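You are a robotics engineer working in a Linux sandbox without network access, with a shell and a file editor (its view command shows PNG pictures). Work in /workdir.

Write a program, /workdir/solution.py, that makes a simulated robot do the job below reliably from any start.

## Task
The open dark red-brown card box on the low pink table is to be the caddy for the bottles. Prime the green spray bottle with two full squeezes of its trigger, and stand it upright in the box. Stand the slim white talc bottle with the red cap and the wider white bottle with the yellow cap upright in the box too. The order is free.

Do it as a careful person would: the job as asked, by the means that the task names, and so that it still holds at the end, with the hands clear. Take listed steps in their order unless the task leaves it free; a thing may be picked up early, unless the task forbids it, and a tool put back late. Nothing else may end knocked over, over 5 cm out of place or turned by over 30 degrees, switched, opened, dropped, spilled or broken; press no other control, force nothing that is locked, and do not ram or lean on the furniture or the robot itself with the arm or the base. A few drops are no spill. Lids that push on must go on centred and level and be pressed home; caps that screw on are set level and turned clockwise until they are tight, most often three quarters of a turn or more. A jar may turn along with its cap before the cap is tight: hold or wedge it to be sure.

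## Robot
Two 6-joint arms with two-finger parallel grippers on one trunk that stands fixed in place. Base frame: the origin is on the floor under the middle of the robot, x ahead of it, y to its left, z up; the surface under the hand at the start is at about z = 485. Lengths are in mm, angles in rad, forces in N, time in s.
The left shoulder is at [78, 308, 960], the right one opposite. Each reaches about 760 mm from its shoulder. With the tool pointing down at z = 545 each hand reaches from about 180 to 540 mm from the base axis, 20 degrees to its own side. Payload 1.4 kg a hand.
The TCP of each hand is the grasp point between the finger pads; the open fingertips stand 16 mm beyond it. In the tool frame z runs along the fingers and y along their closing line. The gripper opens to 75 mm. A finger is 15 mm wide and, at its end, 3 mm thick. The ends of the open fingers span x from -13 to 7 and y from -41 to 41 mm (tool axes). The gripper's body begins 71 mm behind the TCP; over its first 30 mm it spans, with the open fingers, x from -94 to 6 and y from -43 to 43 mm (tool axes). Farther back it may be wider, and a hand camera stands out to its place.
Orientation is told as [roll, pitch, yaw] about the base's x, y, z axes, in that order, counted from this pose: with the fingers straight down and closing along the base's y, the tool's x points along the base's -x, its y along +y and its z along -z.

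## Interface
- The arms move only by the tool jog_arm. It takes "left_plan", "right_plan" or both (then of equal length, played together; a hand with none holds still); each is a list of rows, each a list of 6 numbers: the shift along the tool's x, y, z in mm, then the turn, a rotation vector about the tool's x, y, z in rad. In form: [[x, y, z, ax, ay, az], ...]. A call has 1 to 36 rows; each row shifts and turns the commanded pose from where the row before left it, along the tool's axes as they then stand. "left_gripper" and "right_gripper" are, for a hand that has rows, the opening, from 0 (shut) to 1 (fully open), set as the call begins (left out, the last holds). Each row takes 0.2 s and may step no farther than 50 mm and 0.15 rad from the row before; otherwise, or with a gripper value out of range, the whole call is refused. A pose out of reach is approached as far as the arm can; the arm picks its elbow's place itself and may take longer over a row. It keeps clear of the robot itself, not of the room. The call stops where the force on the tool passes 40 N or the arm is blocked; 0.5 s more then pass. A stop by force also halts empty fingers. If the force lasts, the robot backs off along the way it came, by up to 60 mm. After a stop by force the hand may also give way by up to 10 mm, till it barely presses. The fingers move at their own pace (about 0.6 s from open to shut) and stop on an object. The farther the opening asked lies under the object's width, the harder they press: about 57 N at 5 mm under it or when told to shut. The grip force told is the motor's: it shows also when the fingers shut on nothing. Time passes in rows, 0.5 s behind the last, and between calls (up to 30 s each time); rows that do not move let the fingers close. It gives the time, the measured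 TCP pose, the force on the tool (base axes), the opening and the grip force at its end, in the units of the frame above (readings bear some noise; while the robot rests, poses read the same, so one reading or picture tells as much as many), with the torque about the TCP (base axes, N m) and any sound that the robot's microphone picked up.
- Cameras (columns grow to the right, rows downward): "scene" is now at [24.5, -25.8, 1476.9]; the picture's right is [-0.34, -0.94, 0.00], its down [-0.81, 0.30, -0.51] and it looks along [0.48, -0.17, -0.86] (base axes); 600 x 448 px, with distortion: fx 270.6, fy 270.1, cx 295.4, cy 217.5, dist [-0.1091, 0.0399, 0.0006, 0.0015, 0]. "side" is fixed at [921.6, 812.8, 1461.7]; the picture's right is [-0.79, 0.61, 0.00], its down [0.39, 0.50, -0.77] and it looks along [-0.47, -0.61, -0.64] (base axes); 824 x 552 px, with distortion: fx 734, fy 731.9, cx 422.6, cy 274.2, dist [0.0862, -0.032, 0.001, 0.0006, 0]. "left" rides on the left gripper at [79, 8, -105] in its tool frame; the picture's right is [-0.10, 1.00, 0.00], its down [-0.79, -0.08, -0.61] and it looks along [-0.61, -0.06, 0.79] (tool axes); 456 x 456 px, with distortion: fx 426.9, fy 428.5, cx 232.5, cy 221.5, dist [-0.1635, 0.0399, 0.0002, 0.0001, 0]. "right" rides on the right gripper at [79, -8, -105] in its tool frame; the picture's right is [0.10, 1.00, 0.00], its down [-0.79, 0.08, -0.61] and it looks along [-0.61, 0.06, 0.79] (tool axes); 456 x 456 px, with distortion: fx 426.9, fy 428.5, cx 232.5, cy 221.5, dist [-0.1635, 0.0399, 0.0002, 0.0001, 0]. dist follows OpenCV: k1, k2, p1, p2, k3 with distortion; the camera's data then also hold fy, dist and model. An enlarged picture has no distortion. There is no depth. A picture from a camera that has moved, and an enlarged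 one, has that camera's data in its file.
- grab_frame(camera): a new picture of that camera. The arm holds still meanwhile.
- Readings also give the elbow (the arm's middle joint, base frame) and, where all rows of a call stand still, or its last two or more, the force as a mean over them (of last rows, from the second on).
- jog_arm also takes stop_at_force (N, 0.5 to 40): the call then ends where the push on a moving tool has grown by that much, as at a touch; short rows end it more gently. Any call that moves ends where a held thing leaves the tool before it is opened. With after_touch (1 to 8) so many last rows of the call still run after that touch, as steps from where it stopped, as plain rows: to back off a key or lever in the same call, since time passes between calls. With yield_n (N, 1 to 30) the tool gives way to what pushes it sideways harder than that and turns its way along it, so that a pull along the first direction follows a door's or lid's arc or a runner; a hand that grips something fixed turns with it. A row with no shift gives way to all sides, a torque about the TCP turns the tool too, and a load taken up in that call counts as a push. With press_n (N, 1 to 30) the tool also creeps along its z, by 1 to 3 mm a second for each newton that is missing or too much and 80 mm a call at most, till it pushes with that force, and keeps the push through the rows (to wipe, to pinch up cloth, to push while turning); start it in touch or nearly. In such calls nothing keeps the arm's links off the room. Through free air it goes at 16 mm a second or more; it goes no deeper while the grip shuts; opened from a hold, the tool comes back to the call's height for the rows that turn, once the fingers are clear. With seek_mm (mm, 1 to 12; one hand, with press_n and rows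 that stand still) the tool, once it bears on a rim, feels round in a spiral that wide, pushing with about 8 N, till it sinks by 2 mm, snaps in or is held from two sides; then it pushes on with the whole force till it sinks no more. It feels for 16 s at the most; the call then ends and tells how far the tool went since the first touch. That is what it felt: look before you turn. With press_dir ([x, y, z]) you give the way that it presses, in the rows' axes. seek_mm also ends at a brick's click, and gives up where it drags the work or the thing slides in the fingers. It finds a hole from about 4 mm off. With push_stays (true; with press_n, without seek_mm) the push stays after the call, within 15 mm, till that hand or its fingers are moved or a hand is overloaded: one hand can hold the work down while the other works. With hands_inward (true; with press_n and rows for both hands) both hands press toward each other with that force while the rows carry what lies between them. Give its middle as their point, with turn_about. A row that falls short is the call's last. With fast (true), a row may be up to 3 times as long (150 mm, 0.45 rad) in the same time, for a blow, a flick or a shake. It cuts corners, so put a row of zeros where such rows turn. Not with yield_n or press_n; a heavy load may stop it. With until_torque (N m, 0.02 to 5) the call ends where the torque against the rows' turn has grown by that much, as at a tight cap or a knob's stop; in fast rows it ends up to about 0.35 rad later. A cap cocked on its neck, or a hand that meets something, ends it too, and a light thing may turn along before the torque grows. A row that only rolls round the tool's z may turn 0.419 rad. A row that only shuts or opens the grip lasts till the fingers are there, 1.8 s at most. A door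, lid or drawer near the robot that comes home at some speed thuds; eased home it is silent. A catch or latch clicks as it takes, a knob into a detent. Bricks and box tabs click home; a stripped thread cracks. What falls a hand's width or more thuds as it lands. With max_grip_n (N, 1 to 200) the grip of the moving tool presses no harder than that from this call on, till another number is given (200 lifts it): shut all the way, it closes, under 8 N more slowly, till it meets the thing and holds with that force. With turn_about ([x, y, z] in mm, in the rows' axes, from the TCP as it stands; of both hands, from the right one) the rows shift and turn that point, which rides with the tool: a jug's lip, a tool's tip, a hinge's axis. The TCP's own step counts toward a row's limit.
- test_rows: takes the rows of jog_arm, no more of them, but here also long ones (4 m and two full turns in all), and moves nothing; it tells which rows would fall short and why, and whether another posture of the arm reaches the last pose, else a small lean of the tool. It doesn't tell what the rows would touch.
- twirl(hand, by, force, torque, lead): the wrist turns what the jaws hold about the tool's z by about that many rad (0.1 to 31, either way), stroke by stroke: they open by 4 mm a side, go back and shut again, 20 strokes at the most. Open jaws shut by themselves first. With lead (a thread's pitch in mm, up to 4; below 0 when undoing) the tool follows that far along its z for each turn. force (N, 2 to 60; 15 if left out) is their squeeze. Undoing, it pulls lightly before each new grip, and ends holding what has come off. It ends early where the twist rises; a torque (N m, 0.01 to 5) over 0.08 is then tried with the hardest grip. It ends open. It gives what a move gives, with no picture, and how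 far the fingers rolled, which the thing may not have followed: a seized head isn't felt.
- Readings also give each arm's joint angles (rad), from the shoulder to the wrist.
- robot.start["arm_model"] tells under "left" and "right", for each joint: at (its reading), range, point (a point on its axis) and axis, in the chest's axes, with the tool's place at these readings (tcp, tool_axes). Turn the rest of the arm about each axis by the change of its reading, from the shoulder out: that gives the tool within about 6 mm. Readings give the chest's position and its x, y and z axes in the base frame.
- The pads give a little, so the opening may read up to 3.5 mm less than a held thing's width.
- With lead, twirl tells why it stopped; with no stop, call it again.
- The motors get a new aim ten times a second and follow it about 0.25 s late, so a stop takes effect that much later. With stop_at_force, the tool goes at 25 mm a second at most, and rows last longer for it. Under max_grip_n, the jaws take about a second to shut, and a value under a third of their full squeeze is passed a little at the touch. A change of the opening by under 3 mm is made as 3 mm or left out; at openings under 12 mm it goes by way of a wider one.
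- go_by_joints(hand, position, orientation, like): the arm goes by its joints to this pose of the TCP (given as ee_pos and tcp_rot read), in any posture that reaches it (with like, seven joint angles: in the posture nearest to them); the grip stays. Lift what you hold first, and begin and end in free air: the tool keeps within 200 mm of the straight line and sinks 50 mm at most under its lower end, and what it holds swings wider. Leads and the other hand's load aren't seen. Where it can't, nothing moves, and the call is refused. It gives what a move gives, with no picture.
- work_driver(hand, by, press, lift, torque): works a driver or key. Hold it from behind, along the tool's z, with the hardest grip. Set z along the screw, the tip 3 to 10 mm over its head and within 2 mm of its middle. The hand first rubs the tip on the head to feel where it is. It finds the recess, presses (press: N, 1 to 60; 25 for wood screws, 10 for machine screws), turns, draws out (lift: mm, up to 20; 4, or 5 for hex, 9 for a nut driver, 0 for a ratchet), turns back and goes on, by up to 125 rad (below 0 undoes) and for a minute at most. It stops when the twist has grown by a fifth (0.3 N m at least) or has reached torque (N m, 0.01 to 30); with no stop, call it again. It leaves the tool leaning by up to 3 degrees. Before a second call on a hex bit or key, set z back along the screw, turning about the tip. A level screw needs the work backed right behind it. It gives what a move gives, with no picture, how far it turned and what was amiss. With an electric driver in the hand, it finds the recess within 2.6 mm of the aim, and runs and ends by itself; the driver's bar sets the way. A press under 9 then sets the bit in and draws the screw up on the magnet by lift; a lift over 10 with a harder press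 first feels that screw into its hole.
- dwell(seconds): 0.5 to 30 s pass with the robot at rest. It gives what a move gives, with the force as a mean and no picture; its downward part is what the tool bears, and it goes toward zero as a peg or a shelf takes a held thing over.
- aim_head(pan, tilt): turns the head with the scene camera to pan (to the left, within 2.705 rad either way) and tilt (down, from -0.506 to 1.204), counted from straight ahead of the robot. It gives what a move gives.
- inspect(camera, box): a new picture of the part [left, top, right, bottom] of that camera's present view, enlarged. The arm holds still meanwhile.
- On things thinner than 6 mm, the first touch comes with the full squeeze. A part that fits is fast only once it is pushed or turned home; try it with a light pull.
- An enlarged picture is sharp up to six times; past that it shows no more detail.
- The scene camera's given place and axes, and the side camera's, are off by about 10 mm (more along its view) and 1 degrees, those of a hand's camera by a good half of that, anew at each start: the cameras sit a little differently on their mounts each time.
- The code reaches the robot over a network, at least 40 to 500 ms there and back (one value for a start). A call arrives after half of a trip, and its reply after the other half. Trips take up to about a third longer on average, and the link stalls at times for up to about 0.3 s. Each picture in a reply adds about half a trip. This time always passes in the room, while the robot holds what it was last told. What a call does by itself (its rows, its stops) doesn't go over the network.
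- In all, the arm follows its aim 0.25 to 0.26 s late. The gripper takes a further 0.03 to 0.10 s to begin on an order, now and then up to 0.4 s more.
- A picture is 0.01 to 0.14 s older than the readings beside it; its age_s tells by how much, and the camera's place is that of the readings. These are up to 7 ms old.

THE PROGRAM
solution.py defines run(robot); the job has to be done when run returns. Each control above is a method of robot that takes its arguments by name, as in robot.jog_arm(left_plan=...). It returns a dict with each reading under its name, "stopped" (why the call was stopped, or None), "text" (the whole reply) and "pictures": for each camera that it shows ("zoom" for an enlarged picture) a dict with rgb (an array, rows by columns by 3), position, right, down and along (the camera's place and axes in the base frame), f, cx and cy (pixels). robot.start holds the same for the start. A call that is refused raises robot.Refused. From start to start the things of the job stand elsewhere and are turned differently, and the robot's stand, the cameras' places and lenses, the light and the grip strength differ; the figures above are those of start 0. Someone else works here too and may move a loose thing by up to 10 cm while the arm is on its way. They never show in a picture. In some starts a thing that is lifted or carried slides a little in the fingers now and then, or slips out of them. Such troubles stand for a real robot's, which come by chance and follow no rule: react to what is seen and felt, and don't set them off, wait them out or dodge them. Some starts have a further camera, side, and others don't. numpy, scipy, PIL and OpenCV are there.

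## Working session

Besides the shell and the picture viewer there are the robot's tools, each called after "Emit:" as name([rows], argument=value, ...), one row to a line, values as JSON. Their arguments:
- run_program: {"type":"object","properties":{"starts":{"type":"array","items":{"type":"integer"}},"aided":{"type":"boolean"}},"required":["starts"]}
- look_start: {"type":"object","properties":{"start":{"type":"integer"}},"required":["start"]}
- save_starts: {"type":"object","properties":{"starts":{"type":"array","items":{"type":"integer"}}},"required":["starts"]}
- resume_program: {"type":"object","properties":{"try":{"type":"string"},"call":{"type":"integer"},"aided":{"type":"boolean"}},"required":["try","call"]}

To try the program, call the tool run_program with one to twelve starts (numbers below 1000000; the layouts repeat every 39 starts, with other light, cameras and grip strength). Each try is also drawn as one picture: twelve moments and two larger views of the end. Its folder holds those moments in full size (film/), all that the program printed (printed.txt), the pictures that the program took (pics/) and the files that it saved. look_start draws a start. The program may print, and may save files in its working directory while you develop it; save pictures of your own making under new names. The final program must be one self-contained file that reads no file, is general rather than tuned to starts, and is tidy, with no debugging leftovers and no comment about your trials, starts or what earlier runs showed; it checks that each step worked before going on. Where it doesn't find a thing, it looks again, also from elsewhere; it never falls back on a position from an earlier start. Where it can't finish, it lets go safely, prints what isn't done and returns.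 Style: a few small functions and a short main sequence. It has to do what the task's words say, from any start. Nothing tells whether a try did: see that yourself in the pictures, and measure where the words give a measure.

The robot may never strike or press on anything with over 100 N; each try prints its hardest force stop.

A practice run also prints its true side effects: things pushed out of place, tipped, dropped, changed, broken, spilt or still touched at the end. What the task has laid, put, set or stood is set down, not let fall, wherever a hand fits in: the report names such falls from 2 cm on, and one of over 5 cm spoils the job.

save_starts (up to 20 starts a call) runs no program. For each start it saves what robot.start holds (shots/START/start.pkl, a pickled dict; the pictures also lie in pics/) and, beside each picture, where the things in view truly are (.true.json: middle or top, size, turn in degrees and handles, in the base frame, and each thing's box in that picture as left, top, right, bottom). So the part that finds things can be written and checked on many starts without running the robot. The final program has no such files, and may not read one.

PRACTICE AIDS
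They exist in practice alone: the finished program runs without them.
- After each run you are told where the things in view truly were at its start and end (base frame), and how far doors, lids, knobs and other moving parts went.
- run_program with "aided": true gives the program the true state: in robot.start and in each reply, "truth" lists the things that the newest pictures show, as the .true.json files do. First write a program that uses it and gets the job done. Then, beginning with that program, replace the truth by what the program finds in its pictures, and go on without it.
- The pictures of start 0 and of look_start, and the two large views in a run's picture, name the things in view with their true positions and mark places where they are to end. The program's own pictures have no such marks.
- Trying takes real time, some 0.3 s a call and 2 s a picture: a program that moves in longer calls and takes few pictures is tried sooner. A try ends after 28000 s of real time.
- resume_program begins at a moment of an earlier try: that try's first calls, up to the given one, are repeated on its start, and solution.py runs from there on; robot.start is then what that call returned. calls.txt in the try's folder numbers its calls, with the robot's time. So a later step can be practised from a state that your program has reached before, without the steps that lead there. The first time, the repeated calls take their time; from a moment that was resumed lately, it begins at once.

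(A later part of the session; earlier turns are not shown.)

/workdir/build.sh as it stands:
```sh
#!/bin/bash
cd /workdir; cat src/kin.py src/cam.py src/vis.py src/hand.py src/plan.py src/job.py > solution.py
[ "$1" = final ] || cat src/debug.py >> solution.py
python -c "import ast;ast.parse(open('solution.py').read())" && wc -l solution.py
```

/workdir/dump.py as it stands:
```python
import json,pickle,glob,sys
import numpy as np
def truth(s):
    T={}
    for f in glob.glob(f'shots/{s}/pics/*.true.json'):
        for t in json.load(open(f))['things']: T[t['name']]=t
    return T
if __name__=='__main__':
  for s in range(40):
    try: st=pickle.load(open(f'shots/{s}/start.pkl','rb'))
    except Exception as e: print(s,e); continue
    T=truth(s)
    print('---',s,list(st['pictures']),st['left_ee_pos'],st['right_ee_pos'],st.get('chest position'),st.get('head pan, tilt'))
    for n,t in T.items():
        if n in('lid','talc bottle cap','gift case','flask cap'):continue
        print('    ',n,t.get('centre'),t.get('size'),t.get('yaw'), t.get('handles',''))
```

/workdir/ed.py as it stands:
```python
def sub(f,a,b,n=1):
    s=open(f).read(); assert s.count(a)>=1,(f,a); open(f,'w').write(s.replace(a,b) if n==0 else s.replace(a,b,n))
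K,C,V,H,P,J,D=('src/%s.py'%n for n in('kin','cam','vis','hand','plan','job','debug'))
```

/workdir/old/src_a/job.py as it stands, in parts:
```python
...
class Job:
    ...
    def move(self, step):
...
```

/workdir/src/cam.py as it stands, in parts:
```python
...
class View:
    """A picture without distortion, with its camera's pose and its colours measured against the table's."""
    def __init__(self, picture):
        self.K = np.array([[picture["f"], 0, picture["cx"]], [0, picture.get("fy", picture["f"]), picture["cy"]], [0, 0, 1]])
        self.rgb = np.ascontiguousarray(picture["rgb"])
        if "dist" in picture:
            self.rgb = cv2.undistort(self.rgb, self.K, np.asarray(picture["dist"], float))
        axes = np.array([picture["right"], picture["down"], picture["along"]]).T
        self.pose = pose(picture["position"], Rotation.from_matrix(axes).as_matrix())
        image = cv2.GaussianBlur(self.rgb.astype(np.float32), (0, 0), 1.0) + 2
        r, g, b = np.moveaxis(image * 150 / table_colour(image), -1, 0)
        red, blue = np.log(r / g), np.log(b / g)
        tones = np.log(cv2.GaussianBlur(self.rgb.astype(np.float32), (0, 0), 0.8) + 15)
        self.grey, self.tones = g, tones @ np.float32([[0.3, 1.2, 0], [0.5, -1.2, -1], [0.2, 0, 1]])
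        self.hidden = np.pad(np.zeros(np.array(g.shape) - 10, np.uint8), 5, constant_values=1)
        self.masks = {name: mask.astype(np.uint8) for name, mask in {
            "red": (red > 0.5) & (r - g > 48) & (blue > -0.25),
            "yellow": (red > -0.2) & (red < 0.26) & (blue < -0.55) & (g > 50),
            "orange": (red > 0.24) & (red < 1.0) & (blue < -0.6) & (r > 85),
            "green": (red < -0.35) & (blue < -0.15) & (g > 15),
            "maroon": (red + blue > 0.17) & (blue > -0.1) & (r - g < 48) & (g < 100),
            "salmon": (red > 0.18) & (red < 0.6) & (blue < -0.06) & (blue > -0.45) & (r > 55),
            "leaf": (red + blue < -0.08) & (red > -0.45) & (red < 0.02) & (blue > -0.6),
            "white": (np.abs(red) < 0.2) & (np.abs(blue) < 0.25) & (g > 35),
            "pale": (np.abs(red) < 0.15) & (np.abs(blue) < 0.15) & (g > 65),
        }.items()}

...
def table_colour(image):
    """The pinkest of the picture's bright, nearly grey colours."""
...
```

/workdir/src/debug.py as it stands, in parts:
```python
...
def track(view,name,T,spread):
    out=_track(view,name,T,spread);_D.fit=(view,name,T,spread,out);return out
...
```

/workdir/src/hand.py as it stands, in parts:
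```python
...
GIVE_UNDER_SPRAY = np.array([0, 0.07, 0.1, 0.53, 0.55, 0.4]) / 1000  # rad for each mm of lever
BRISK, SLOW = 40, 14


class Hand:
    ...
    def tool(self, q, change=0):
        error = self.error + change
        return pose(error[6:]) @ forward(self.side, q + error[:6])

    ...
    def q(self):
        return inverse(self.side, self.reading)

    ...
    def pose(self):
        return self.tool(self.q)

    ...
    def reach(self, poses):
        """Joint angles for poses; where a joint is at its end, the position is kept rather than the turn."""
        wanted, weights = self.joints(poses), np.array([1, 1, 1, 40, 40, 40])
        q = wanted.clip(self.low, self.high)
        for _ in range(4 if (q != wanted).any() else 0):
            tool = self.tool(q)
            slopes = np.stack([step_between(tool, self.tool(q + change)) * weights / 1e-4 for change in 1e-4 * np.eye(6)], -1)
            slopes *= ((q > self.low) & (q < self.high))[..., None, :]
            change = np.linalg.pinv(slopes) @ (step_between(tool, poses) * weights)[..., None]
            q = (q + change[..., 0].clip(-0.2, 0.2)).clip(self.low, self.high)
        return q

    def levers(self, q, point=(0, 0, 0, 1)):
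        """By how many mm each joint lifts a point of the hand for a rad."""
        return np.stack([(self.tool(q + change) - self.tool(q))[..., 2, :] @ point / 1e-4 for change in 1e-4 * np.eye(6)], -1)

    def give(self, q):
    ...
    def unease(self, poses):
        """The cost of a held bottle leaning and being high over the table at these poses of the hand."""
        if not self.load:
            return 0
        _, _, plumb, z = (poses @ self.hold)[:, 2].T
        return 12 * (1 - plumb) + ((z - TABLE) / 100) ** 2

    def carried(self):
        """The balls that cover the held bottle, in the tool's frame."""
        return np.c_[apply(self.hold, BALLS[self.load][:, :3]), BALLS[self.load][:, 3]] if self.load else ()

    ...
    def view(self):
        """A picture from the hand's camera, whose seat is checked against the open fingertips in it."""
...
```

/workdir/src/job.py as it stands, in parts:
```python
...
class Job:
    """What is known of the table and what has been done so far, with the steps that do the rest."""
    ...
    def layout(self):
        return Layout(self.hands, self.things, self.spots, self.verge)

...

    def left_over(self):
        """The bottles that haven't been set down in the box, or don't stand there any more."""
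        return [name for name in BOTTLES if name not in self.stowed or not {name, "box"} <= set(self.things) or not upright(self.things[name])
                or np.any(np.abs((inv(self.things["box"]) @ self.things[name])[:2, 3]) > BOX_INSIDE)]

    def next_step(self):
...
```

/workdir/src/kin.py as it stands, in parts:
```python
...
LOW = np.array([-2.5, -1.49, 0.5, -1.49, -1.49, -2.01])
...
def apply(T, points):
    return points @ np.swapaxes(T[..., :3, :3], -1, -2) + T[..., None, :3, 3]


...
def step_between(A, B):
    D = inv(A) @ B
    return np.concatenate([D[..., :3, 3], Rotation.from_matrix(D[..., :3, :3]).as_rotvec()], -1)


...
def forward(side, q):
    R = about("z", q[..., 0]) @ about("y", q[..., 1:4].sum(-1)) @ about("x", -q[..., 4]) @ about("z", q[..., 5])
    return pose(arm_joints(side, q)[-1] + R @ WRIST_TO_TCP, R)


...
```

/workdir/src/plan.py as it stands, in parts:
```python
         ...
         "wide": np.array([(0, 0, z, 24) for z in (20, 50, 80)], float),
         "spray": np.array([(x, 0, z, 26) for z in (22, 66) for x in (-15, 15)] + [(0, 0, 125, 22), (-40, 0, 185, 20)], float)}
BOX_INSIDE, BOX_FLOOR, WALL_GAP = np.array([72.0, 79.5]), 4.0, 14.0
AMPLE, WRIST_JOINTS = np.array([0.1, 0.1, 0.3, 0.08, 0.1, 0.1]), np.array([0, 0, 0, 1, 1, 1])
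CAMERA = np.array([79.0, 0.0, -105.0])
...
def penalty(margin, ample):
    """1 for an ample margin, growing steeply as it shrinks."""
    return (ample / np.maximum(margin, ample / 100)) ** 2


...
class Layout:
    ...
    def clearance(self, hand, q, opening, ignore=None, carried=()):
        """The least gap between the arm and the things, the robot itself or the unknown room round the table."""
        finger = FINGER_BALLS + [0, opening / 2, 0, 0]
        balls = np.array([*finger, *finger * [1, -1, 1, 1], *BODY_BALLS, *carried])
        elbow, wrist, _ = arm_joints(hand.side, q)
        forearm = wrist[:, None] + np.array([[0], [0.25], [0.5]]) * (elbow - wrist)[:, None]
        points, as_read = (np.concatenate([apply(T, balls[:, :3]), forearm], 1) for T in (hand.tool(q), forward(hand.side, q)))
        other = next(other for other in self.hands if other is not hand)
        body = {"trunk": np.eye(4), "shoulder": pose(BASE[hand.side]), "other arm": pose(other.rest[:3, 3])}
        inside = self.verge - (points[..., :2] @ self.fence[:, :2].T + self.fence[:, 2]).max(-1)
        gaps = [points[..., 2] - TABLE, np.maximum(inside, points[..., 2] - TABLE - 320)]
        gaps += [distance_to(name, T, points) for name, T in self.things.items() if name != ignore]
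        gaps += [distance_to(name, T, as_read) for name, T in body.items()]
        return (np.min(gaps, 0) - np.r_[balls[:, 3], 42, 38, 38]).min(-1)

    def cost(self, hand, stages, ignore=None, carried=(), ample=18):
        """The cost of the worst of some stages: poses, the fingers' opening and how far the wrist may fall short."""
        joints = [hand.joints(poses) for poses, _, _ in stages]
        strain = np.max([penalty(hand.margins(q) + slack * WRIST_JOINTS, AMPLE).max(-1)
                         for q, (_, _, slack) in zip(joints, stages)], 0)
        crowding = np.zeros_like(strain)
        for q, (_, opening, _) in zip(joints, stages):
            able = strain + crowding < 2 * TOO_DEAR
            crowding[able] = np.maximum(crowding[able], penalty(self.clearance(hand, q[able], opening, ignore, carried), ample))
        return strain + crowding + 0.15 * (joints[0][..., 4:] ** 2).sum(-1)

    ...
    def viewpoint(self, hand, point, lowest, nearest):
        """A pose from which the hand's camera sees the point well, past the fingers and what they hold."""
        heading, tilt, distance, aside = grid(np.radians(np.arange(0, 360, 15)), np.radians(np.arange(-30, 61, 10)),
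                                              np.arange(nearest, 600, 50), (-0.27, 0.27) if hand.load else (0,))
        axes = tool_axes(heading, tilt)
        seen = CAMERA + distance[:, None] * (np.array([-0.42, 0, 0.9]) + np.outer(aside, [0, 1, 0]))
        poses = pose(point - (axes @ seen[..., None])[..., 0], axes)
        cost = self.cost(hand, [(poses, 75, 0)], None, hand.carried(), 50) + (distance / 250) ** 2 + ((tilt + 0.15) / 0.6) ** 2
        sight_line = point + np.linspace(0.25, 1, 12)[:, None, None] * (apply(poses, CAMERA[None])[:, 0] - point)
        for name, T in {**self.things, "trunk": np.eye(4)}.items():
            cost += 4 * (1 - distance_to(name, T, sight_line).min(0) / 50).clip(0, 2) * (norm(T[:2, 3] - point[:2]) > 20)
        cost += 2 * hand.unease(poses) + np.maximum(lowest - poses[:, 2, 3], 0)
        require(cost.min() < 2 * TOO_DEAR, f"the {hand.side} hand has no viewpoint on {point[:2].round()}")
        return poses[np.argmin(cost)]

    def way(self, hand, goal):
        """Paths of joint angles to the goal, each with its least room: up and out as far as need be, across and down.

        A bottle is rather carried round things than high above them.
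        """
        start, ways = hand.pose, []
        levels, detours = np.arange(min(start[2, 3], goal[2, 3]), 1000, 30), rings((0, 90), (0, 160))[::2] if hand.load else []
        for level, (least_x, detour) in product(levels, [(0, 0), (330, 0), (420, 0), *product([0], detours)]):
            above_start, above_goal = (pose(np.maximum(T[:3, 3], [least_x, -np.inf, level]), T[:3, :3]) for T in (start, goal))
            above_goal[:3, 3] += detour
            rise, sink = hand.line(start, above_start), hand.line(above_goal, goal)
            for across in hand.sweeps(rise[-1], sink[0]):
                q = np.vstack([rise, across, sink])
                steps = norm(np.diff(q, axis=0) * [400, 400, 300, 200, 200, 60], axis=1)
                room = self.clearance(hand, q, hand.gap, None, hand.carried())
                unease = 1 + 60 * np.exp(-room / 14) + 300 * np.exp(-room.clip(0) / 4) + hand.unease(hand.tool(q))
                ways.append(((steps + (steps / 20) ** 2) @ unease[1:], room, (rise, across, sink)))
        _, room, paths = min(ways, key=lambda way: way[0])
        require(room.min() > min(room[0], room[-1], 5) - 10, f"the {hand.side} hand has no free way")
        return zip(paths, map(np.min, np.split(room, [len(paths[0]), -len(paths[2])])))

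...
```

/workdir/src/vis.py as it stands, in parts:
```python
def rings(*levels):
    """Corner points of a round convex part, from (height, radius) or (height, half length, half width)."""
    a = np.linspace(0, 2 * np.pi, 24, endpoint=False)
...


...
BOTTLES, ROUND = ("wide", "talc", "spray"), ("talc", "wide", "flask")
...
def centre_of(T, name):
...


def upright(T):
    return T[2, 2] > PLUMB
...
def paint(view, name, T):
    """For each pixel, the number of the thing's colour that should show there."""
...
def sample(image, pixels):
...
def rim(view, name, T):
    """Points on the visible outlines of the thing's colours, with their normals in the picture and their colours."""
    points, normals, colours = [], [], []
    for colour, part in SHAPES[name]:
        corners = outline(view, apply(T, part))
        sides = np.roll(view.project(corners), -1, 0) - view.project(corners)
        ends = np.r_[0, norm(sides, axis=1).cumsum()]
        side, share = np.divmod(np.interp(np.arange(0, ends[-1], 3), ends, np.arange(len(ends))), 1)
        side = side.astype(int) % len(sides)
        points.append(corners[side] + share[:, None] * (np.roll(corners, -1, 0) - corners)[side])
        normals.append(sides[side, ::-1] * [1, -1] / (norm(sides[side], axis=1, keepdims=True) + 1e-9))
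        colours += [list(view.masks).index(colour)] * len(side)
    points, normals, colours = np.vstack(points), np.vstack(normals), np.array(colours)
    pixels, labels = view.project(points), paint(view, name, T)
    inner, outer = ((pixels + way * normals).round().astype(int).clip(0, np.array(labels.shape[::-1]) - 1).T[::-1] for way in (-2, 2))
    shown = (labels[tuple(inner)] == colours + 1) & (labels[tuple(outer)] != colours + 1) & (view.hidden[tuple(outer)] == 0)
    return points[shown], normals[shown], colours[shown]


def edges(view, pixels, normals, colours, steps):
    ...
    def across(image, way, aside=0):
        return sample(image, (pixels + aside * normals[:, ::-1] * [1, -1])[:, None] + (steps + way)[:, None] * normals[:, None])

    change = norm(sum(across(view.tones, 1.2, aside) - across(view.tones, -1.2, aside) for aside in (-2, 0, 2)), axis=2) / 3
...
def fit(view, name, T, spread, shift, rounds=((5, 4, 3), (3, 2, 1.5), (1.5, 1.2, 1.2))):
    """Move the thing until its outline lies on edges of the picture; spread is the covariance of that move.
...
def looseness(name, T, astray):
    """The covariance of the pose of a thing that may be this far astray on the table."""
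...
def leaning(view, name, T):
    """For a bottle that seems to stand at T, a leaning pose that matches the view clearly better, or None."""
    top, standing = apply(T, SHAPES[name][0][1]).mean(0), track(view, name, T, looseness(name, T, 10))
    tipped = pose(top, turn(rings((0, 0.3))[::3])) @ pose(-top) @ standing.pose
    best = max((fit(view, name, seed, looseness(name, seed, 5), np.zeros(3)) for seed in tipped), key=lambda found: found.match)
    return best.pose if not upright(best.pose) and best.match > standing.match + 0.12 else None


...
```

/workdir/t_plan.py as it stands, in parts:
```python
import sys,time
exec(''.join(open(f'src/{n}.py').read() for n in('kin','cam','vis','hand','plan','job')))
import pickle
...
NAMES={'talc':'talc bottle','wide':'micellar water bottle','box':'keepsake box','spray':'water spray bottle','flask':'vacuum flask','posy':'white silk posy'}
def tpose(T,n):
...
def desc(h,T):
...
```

View /workdir/pics/z.png

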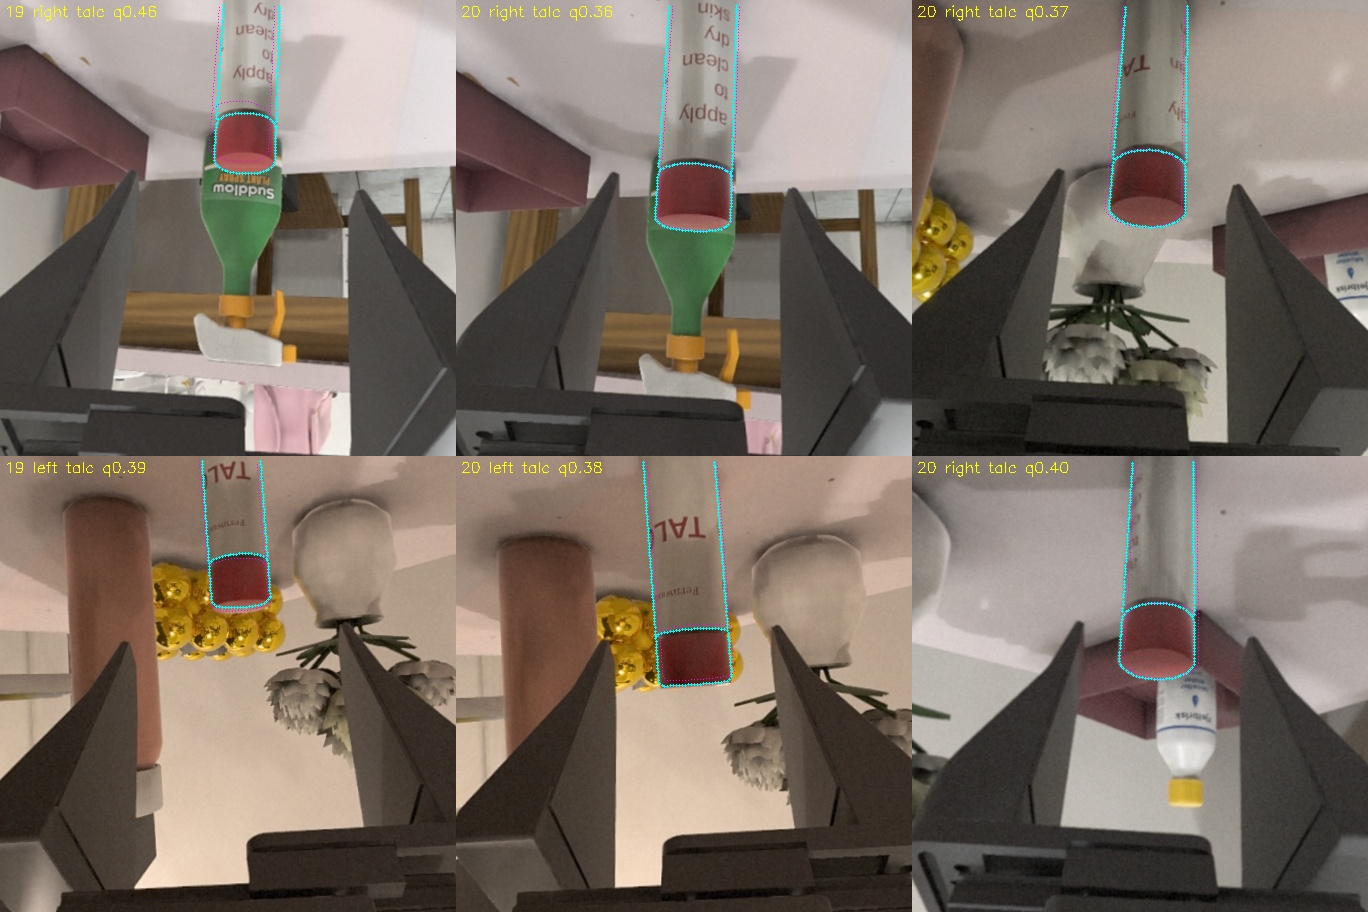

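```bash
cd /workdir; export OMP_NUM_THREADS=1; cat > t_red.py <<'E'
import glob,pickle,sys
src=''.join(open(f'src/{n}.py').read() for n in('kin','cam','vis'))
A={};exec(src,A)
B={};exec(src.replace('(red > 0.5) & (r - g > 48) & (blue > -0.25)',sys.argv[1]),B)
import numpy as np
np.set_printoptions(precision=1,suppress=True)
rows=[];fp=[]
for f in sorted(glob.glob('runs/03[1-4]_*/s*.pkl')):
    pic,vp,n,T0,S,gap,load,hid=pickle.load(open(f,'rb'))
    if n=='talc':
        r=[]
        for M in(A,B):
            v=M['View'](pic);v.pose=vp;v.hidden=hid.copy();F=M['track'](v,n,T0,S);r.append(F)
        rows.append((r[0].match,r[1].match,np.linalg.norm(r[0].move[:3]-r[1].move[:3]),f,r[0].move[:3],r[1].move[:3]))
rows.sort(key=lambda r:r[0]);print(len(rows))
for r in rows[:10]+[r for r in rows if r[2]>3]: print('%.2f %.2f %.1f %s %s %s'%r)
print(np.mean([r[:3] for r in rows],0)*100)
E
python t_red.py '(red > 0.5) & ((r - g > 48) | (red > 0.75) & (r > 25)) & (blue > -0.35)'; python - <<'E'
import pickle,numpy as np,cv2
exec(''.join(open(f'/workdir/src/{n}.py').read() for n in('kin','cam','vis')))
np.set_printoptions(precision=2,suppress=True)
for f in['034_start329/s20','033_start251/s20','034_start346/s20','034_start338/s20','033_start194/s20']:
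    pic,vp,n,T0,S,gap,load,hid=pickle.load(open(f'/workdir/runs/{f}.pkl','rb'))
    v=View(pic);v.pose=vp;v.hidden=hid;F=track(v,n,T0,S);m=cv2.erode((paint(v,n,F.pose)==1).astype(np.uint8),np.ones((5,5)))>0
    im=cv2.GaussianBlur(v.rgb.astype(np.float32),(0,0),1)+2;r,g,b=(im*150/table_colour(im))[m].T
    print(f,v.masks['red'][m].mean().round(2),*[np.percentile(x,[5,50,95]) for x in(np.log(r/g),np.log(b/g),r-g,g)])
E
```

```text
284
0.26 0.42 11.0 runs/034_start329/s20.pkl [ 8.9  2.  -0.5] [16.8  4.6 -7.7]
0.36 0.46 12.9 runs/033_start251/s20.pkl [-1.1 -1.8  0.8] [10.4  2.2 -3.3]
0.37 0.36 5.1 runs/031_start120/s19.pkl [ 0.8 -1.  -0.1] [ 0.6 -1.1 -5.2]
0.37 0.44 0.1 runs/034_start346/s20.pkl [1.  1.3 0. ] [ 1.   1.3 -0. ]
0.38 0.58 4.8 runs/032_start155/s23.pkl [-0.5 -0.1 -0.3] [-0.7 -0.4 -5.1]
0.38 0.46 1.8 runs/034_start338/s20.pkl [-1.2  4.4  2.3] [-1.3  2.7  2.8]
0.39 0.42 0.7 runs/032_start155/s20.pkl [-0.1 -1.1 -1.2] [-0.5 -0.9 -0.6]
0.39 0.42 0.2 runs/031_start112/s08.pkl [-0.7  0.2  1.6] [-0.8  0.4  1.6]
0.39 0.54 1.8 runs/034_start338/s19.pkl [ 1.6  3.9 -0.8] [1.5 2.8 0.6]
0.40 0.42 0.3 runs/033_start194/s20.pkl [-0.7 -1.5  0.4] [-0.5 -1.5  0.2]
0.26 0.42 11.0 runs/034_start329/s20.pkl [ 8.9  2.  -0.5] [16.8  4.6 -7.7]
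0.36 0.46 12.9 runs/033_start251/s20.pkl [-1.1 -1.8  0.8] [10.4  2.2 -3.3]
0.37 0.36 5.1 runs/031_start120/s19.pkl [ 0.8 -1.  -0.1] [ 0.6 -1.1 -5.2]
0.38 0.58 4.8 runs/032_start155/s23.pkl [-0.5 -0.1 -0.3] [-0.7 -0.4 -5.1]
0.43 0.48 4.5 runs/032_start173/s20.pkl [ 1.4 -2.1  2.4] [ 4.5 -0.4 -0.4]
0.46 0.55 4.2 runs/034_start349/s09.pkl [-1.5  0.2 -0.3] [-1.9  0.5 -4.4]
0.46 0.59 6.7 runs/034_start303/s19.pkl [ 4.  -4.3  2.4] [ 1.7 -2.5 -3.6]
0.47 0.76 3.3 runs/033_start166/s21.pkl [-0.8  1.1 -8.6] [ -0.4   0.7 -11.8]
0.48 0.65 3.8 runs/031_start112/s11.pkl [-0.8  1.7  0. ] [-0.6  1.2 -3.7]
0.49 0.58 3.7 runs/033_start186/s19.pkl [ 7.  -5.3  2.5] [ 4.1 -2.9  2.4]
0.50 0.59 4.7 runs/033_start193/s09.pkl [-0.6 -0.2 -0.4] [-1.7  0.5 -4.9]
0.51 0.63 4.2 runs/032_start149/s23.pkl [-0.8  0.4 -0.5] [ 0.8 -0.9 -4.2]
0.51 0.50 4.3 runs/032_start154/s19.pkl [-0.8  0.5 -0.9] [-0.9  0.5 -5.2]
0.52 0.61 5.2 runs/034_start346/s23.pkl [-0.5  0.7 -1.3] [-0.7  0.4 -6.5]
0.52 0.65 3.5 runs/031_start108/s18.pkl [-0.1 -0.1  1.3] [-2.6  1.9 -0.2]
0.54 0.63 5.6 runs/032_start163/s21.pkl [-0.4  1.3  1.2] [-0.7  1.2 -4.4]
0.55 0.57 3.7 runs/033_start147/s25.pkl [  5.4 -10.5   6.5] [ 2.4 -8.5  5.6]
0.55 0.60 3.4 runs/034_start342/s19.pkl [ 4.9 -9.2  6.5] [ 2.4 -7.1  5.8]
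0.56 0.56 3.3 runs/033_start147/s29.pkl [ 1.3 -0.9 -0.2] [ 2.  -1.4 -3.4]
0.56 0.60 3.9 runs/033_start190/s23.pkl [-1.  -0.  -1.4] [-0.4 -0.2 -5.3]
0.59 0.72 3.2 runs/032_start151/s12.pkl [-2.8  0.4 -0.7] [-2.1  0.3 -3.9]
[65.  69.6 70.7]
034_start329/s20 0.0 [0.49 0.76 0.97] [-0.07 -0.01  0.02] [25.1  31.91 43.82] [19.65 26.72 66.1 ]
033_start251/s20 0.0 [0.44 0.83 0.99] [-0.09 -0.01  0.02] [27.36 35.64 44.04] [20.67 26.99 70.93]
034_start346/s20 0.0 [0.49 0.71 0.97] [-0.07 -0.01  0.04] [27.03 37.02 43.6 ] [22.11 32.6  62.06]
034_start338/s20 0.03 [0.39 0.82 1.17] [-0.21 -0.05  0.01] [20.59 35.43 46.35] [16.05 28.01 57.66]
033_start194/s20 0.12 [0.47 0.67 0.84] [-0.05 -0.01  0.03] [32.37 38.87 60.19] [28.91 38.23 79.3 ]
```

```bash
cd /workdir; export OMP_NUM_THREADS=1; python - <<'E'
from ed import *
sub(P,'''        A bottle is rather carried round things than high above them.
''','''        A bottle is rather carried round things than high above them. A straight elbow is avoided, as it makes the
        joints' friction read as a large force.
''')
sub(P,'''hand.unease(hand.tool(q))
''','''hand.unease(hand.tool(q))
                unease += penalty(q[:, 2] - LOW[2] + 0.1, 0.25)
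''')
E
cat t_way.py; timeout 550 python t_way.py "[23,0]" | cut -c1-200 | tail -50
```

```text
exec(open('t_plan.py').read().split("if __name__")[0])
def require(c,m):
    global o
    if not c: o+=" !!"+m
for s in eval(sys.argv[1]):
    T=truth(s%39);things={n:tpose(T,n) for n in NAMES}
    j=Job(R);j.things=things;j.spots=[t[:2,3].copy() for t in things.values()];o='%2d'%s
    for it in range(10):
        if not j.left_over(): break
        st=j.next_step()
        if st is None: o+=' FAIL';break
        if st.action=='prime': j.squeezes=2;continue
        h=st.hand;g=st.grasp;P=st.place if st.action=='shift' else things['box']@st.place
        h.reading=HOVER@j.target(st);h.load,h.hold,h.gap=st.name,inv(g.pose),g.width;j.last_pick=g;j.taken_from=things.pop(st.name)
        def trav(h,goal):
            global o
            t=time.time();w=list(j.layout.way(h,goal));z=(h.tool(np.vstack([p for p,_ in w]))@h.hold)[:,:3,3];d=norm(np.diff(z,axis=0),axis=1)
            o+=' |%s %s foot %.0f/%.0f len %.0f room %s %.1fs'%(st.action,st.name[0],z[:,2].max()-TABLE,d@z[1:,2]/d.sum()-TABLE,d.sum(),[round(r) for _,r in w],time.time()-t)
        j.travel=trav;j.hover(h,P[None]);h.load=None;things[st.name]=P
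        if st.action=='stow': j.stowed.add(st.name)
    print(o,flush=True)
23 |stow w foot 105/102 len 352 room [63, 51, 25] 2.5s |stow t foot 109/103 len 325 room [46, 18, 20] 1.7s |stow s foot 112/98 len 566 room [68, 34, 17] 1.5s
 0 |stow w foot 105/100 len 183 room [45, 48, 25] 2.1s |stow t foot 108/102 len 347 room [37, 21, 22] 1.5s |stow s foot 136/128 len 451 room [51, 23, 24] 1.7s
```

```bash
cd /workdir; export OMP_NUM_THREADS=1; cat > t_elb.py <<'E'
exec(open('t_plan.py').read().split("if __name__")[0])
for s in range(0,39,2):
    T=truth(s);things={n:tpose(T,n) for n in NAMES}
    j=Job(R);j.things=things;j.spots=[t[:2,3].copy() for t in things.values()];o='%2d'%s
    for h in j.hands:
        for n in('box','spray'):
            h.reading=h.rest
            try: g=j.layout.viewpoint(h,centre_of(things[n],n),0,400 if n=='box' else 280)
            except Trouble: o+=' |NONE';continue
            w=list(j.layout.way(h,g));q=np.vstack([p for p,_ in w])
            o+=' |%s %s el %.2f/%.2f room %.0f'%(desc(h,g),n[0],q[:,2].min(),q[-1,2],min(r for _,r in w))
    print(o)
E
python t_elb.py
```

```text
 0 |l t20 h-12 z234 b el 1.01/1.31 room 60 |l t-0 h54 z325 s el 1.43/1.62 room 72 |r t-0 h-67 z280 b el 1.55/1.67 room 69 |r t10 h-2 z312 s el 1.48/1.53 room 68
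 2 |l t20 h14 z234 b el 1.23/1.42 room 67 |l t-20 h-81 z334 s el 1.39/1.56 room 89 |r t-0 h-23 z280 b el 0.93/1.10 room 61 |r t10 h-8 z312 s el 1.04/1.10 room 70
 4 |l t-0 h32 z280 b el 1.75/1.81 room 70 |l t-30 h-64 z330 s el 1.76/1.90 room 65 |r t20 h5 z304 b el 0.92/1.14 room 63 |r t30 h24 z327 s el 1.13/1.26 room 49
 6 |l t30 h40 z230 b el 0.89/1.10 room 42 |l t10 h30 z312 s el 1.22/1.41 room 69 |r t10 h8 z261 b el 1.39/1.56 room 65 |r t-0 h13 z325 s el 1.24/1.24 room 72
 8 |l t20 h25 z304 b el 1.07/1.26 room 70 |l t10 h21 z312 s el 0.80/1.07 room 65 |r t10 h-6 z301 b el 0.68/0.97 room 63 |r t30 h-29 z270 s el 0.99/1.13 room 67
10 |l t10 h1 z261 b el 0.83/0.99 room 55 |l t20 h36 z294 s el 1.21/1.46 room 81 |r t10 h-36 z301 b el 1.09/1.21 room 68 |r t30 h-12 z270 s el 0.78/0.95 room 66
12 |l t20 h34 z304 b el 1.08/1.20 room 69 |l t10 h36 z312 s el 0.96/1.19 room 71 |r t10 h-59 z301 b el 0.99/1.05 room 64 |r t30 h-14 z270 s el 1.14/1.20 room 66
14 |l t20 h33 z269 b el 1.18/1.39 room 57 |l t10 h38 z312 s el 1.29/1.48 room 71 |r t10 h-6 z261 b el 1.30/1.55 room 76 |r t10 h9 z312 s el 1.19/1.31 room 69
16 |l t20 h1 z234 b el 0.85/1.20 room 60 |l t-20 h-68 z334 s el 1.21/1.39 room 90 |r t-0 h-51 z280 b el 1.15/1.30 room 66 |r t-0 h11 z325 s el 1.13/1.13 room 66
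18 |l t10 h15 z261 b el 0.65/0.86 room 43 |l t-20 h-56 z334 s el 1.52/1.68 room 89 |r t20 h-38 z234 b el 1.09/1.23 room 70 |r t20 h20 z294 s el 1.42/1.51 room 71
20 |l t10 h-10 z261 b el 1.43/1.67 room 80 |l t-30 h-68 z330 s el 1.76/2.03 room 67 |r t20 h-51 z234 b el 0.97/1.12 room 62 |r t30 h44 z298 s el 0.81/0.94 room 60
22 |l t20 h2 z269 b el 1.14/1.35 room 62 |l t10 h20 z312 s el 0.70/1.00 room 67 |r t20 h-54 z304 b el 1.28/1.38 room 68 |r t30 h28 z270 s el 0.89/1.04 room 55
24 |l t20 h-10 z234 b el 1.05/1.19 room 60 |l t10 h32 z312 s el 1.24/1.44 room 71 |r t10 h-60 z261 b el 0.83/0.99 room 61 |r t30 h1 z270 s el 1.07/1.19 room 63
26 |l t20 h11 z234 b el 1.19/1.32 room 63 |l t-0 h39 z325 s el 1.11/1.24 room 62 |r t20 h-18 z234 b el 0.75/1.03 room 59 |r t30 h-7 z298 s el 1.08/1.25 room 75
28 |l t20 h15 z234 b el 1.28/1.46 room 70 |l t10 h29 z312 s el 1.14/1.34 room 70 |r t20 h-18 z234 b el 1.12/1.32 room 74 |r t30 h1 z270 s el 0.74/0.91 room 65
30 |l t20 h12 z234 b el 0.63/0.86 room 54 |l t10 h30 z312 s el 1.08/1.29 room 70 |r t10 h-55 z261 b el 0.95/1.09 room 57 |r t20 h10 z294 s el 1.18/1.35 room 73
32 |l t30 h-8 z201 b el 0.95/1.13 room 62 |l t30 h26 z241 s el 0.88/1.21 room 73 |r t10 h-35 z301 b el 1.09/1.21 room 59 |r t30 h-20 z270 s el 1.00/1.13 room 70
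34 |l t30 h-5 z201 b el 1.00/1.25 room 72 |l t20 h25 z258 s el 1.02/1.31 room 55 |r t20 h-71 z234 b el 1.06/1.14 room 60 |r t30 h-8 z270 s el 1.36/1.47 room 66
36 |l t10 h34 z261 b el 0.65/0.96 room 58 |l t-10 h-27 z285 s el 1.32/1.73 room 44 |r t10 h-19 z261 b el 0.78/0.87 room 59 |r t-10 h33 z285 s el 1.17/1.20 room 44
38 |l t30 h16 z201 b el 1.12/1.36 room 66 |l t10 h29 z312 s el 1.27/1.46 room 70 |r t10 h-53 z261 b el 1.09/1.22 room 63 |r t20 h25 z294 s el 1.20/1.30 room 66
```

```bash
cd /workdir; ./build.sh final; awk 'length>125{print FILENAME":"FNR": "length}' src/kin.py src/cam.py src/vis.py src/hand.py src/plan.py src/job.py; python - <<'E'
import ast,re,collections
s=open('/workdir/solution.py').read();t=ast.parse(s)
names=set()
for n in ast.walk(t):
    if isinstance(n,(ast.FunctionDef,ast.ClassDef)): names.add(n.name)
    if isinstance(n,ast.Name) and isinstance(n.ctx,ast.Store): names.add(n.id)
    if isinstance(n,ast.Attribute) and isinstance(n.ctx,ast.Store): names.add(n.attr)
    if isinstance(n,ast.alias): names.add(n.asname or n.name)
    if isinstance(n,ast.arg): names.add(n.arg)
print([n for n in names if len(re.findall(r'\b'+n+r'\b',s))<2])
print(sorted(((n.end_lineno-n.lineno+1,n.name) for n in ast.walk(t) if isinstance(n,ast.FunctionDef)),reverse=True)[:8])
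E
grep -n "#" solution.py | grep -v -- "-----"
```

```text
1255 solution.py
src/vis.py:86: 134
src/vis.py:94: 128
src/vis.py:181: 128
src/hand.py:58: 126
src/hand.py:66: 126
src/plan.py:24: 127
src/plan.py:96: 127
src/plan.py:113: 128
src/plan.py:137: 127
src/plan.py:152: 127
src/plan.py:154: 127
src/job.py:117: 142
['run']
[(29, 'fit'), (24, '__init__'), (23, 'survey'), (22, 'way'), (20, 'ways_in'), (18, 'detect'), (17, 'sight'), (17, 'set_down')]
201:# Each thing as convex parts with their colours; the first part is the one by which it is spotted.
503:GIVE_UNDER_SPRAY = np.array([0, 0.07, 0.1, 0.53, 0.55, 0.4]) / 1000  # rad for each mm of lever
624:            # An arm that ends far behind its command counts as blocked, so friction is left to hold it up.
722:# Upright prisms with rounded corners: middle x and z, half sizes, corner radius.
734:# Balls (x, y, z, radius) that cover a shut finger, the rest of the hand, and each bottle below the fingers.
785:# Turns about its axis by which a bottle may be put or taken; shutting on the spray's flat head turns it into line.
```

```bash
cd /workdir; export OMP_NUM_THREADS=1; python - <<'E'
from ed import *
sub(V,'''    inner, outer = ((pixels + way * normals).round().astype(int).clip(0, np.array(labels.shape[::-1]) - 1).T[::-1] for way in (-2, 2))
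    shown = (labels[tuple(inner)] == colours + 1) & (labels[tuple(outer)] != colours + 1) & (view.hidden[tuple(outer)] == 0)
''','''    last = np.array(labels.shape[::-1]) - 1
    inner, outer = (tuple((pixels + way * normals).round().astype(int).clip(0, last).T[::-1]) for way in (-2, 2))
    shown = (labels[inner] == colours + 1) & (labels[outer] != colours + 1) & (view.hidden[outer] == 0)
''')
sub(V,'''        return sample(image, (pixels + aside * normals[:, ::-1] * [1, -1])[:, None] + (steps + way)[:, None] * normals[:, None])
''','''        beside = pixels + aside * normals[:, ::-1] * [1, -1]
        return sample(image, beside[:, None] + (steps + way)[:, None] * normals[:, None])
''')
sub(V,'''    best = max((fit(view, name, seed, looseness(name, seed, 5), np.zeros(3)) for seed in tipped), key=lambda found: found.match)
''','''    fits = [fit(view, name, seed, looseness(name, seed, 5), np.zeros(3)) for seed in tipped]
    best = max(fits, key=lambda found: found.match)
''')
sub(H,'''            slopes = np.stack([step_between(tool, self.tool(q + change)) * weights / 1e-4 for change in 1e-4 * np.eye(6)], -1)
''','''            slopes = np.stack([step_between(tool, self.tool(q + nudge)) * weights / 1e-4 for nudge in NUDGES], -1)
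''')
sub(H,'''        return np.stack([(self.tool(q + change) - self.tool(q))[..., 2, :] @ point / 1e-4 for change in 1e-4 * np.eye(6)], -1)
''','''        return np.stack([(self.tool(q + nudge) - self.tool(q))[..., 2, :] @ point / 1e-4 for nudge in NUDGES], -1)
''')
sub(H,"BRISK, SLOW = 40, 14\n","NUDGES = 1e-4 * np.eye(6)\nBRISK, SLOW = 40, 14\n")
sub(P,'''         "spray": np.array([(x, 0, z, 26) for z in (22, 66) for x in (-15, 15)] + [(0, 0, 125, 22), (-40, 0, 185, 20)], float)}
''','''         "spray": np.array([(x, 0, z, 26) for z in (22, 66) for x in (-15, 15)]
                           + [(0, 0, 125, 22), (-40, 0, 185, 20)], float)}
''')
sub(P,'''        points, as_read = (np.concatenate([apply(T, balls[:, :3]), forearm], 1) for T in (hand.tool(q), forward(hand.side, q)))
''','''        points, as_read = (np.concatenate([apply(T, balls[:, :3]), forearm], 1)
                           for T in (hand.tool(q), forward(hand.side, q)))
''')
sub(P,'''            crowding[able] = np.maximum(crowding[able], penalty(self.clearance(hand, q[able], opening, ignore, carried), ample))
''','''            room = self.clearance(hand, q[able], opening, ignore, carried)
            crowding[able] = np.maximum(crowding[able], penalty(room, ample))
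''')
sub(P,'''        cost = self.cost(hand, [(poses, 75, 0)], None, hand.carried(), 50) + (distance / 250) ** 2 + ((tilt + 0.15) / 0.6) ** 2
''','''        cost = self.cost(hand, [(poses, 75, 0)], None, hand.carried(), 50)
        cost += (distance / 250) ** 2 + ((tilt + 0.15) / 0.6) ** 2
''')
sub(P,'''        start, ways = hand.pose, []
        levels, detours = np.arange(min(start[2, 3], goal[2, 3]), 1000, 30), rings((0, 90), (0, 160))[::2] if hand.load else []
''','''        start, ways = hand.pose, []
        levels = np.arange(min(start[2, 3], goal[2, 3]), 1000, 30)
        detours = rings((0, 90), (0, 160))[::2] if hand.load else []
''')
sub(P,'''            above_start, above_goal = (pose(np.maximum(T[:3, 3], [least_x, -np.inf, level]), T[:3, :3]) for T in (start, goal))
''','''            least = [least_x, -np.inf, level]
            above_start, above_goal = (pose(np.maximum(T[:3, 3], least), T[:3, :3]) for T in (start, goal))
''')
sub(J,'''    def left_over(self):
        """The bottles that haven't been set down in the box, or don't stand there any more."""
        return [name for name in BOTTLES if name not in self.stowed or not {name, "box"} <= set(self.things) or not upright(self.things[name])
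                or np.any(np.abs((inv(self.things["box"]) @ self.things[name])[:2, 3]) > BOX_INSIDE)]
''','''    def stands_in_box(self, name):
        return ({name, "box"} <= set(self.things) and upright(self.things[name])
                and np.all(np.abs((inv(self.things["box"]) @ self.things[name])[:2, 3]) <= BOX_INSIDE))

    def left_over(self):
        """The bottles that haven't been set down in the box, or don't stand there any more."""
        return [name for name in BOTTLES if name not in self.stowed or not self.stands_in_box(name)]
''')
E
./build.sh; awk 'length>125' src/{kin,cam,vis,hand,plan,job}.py; timeout 300 python t_way.py "[0]"; python t_red.py '(red > 0.5) & (r - g > 48) & (blue > -0.25)' | sed -n '1,3p;$p'
```

```text
1395 solution.py
 0 |stow w foot 105/100 len 183 room [45, 48, 25] 1.9s |stow t foot 108/102 len 347 room [37, 21, 22] 1.4s |stow s foot 136/128 len 451 room [51, 23, 24] 1.7s
284
0.26 0.26 0.0 runs/034_start329/s20.pkl [ 8.9  2.  -0.5] [ 8.9  2.  -0.5]
0.36 0.36 0.0 runs/033_start251/s20.pkl [-1.1 -1.8  0.8] [-1.1 -1.8  0.8]
[65. 65.  0.]
```

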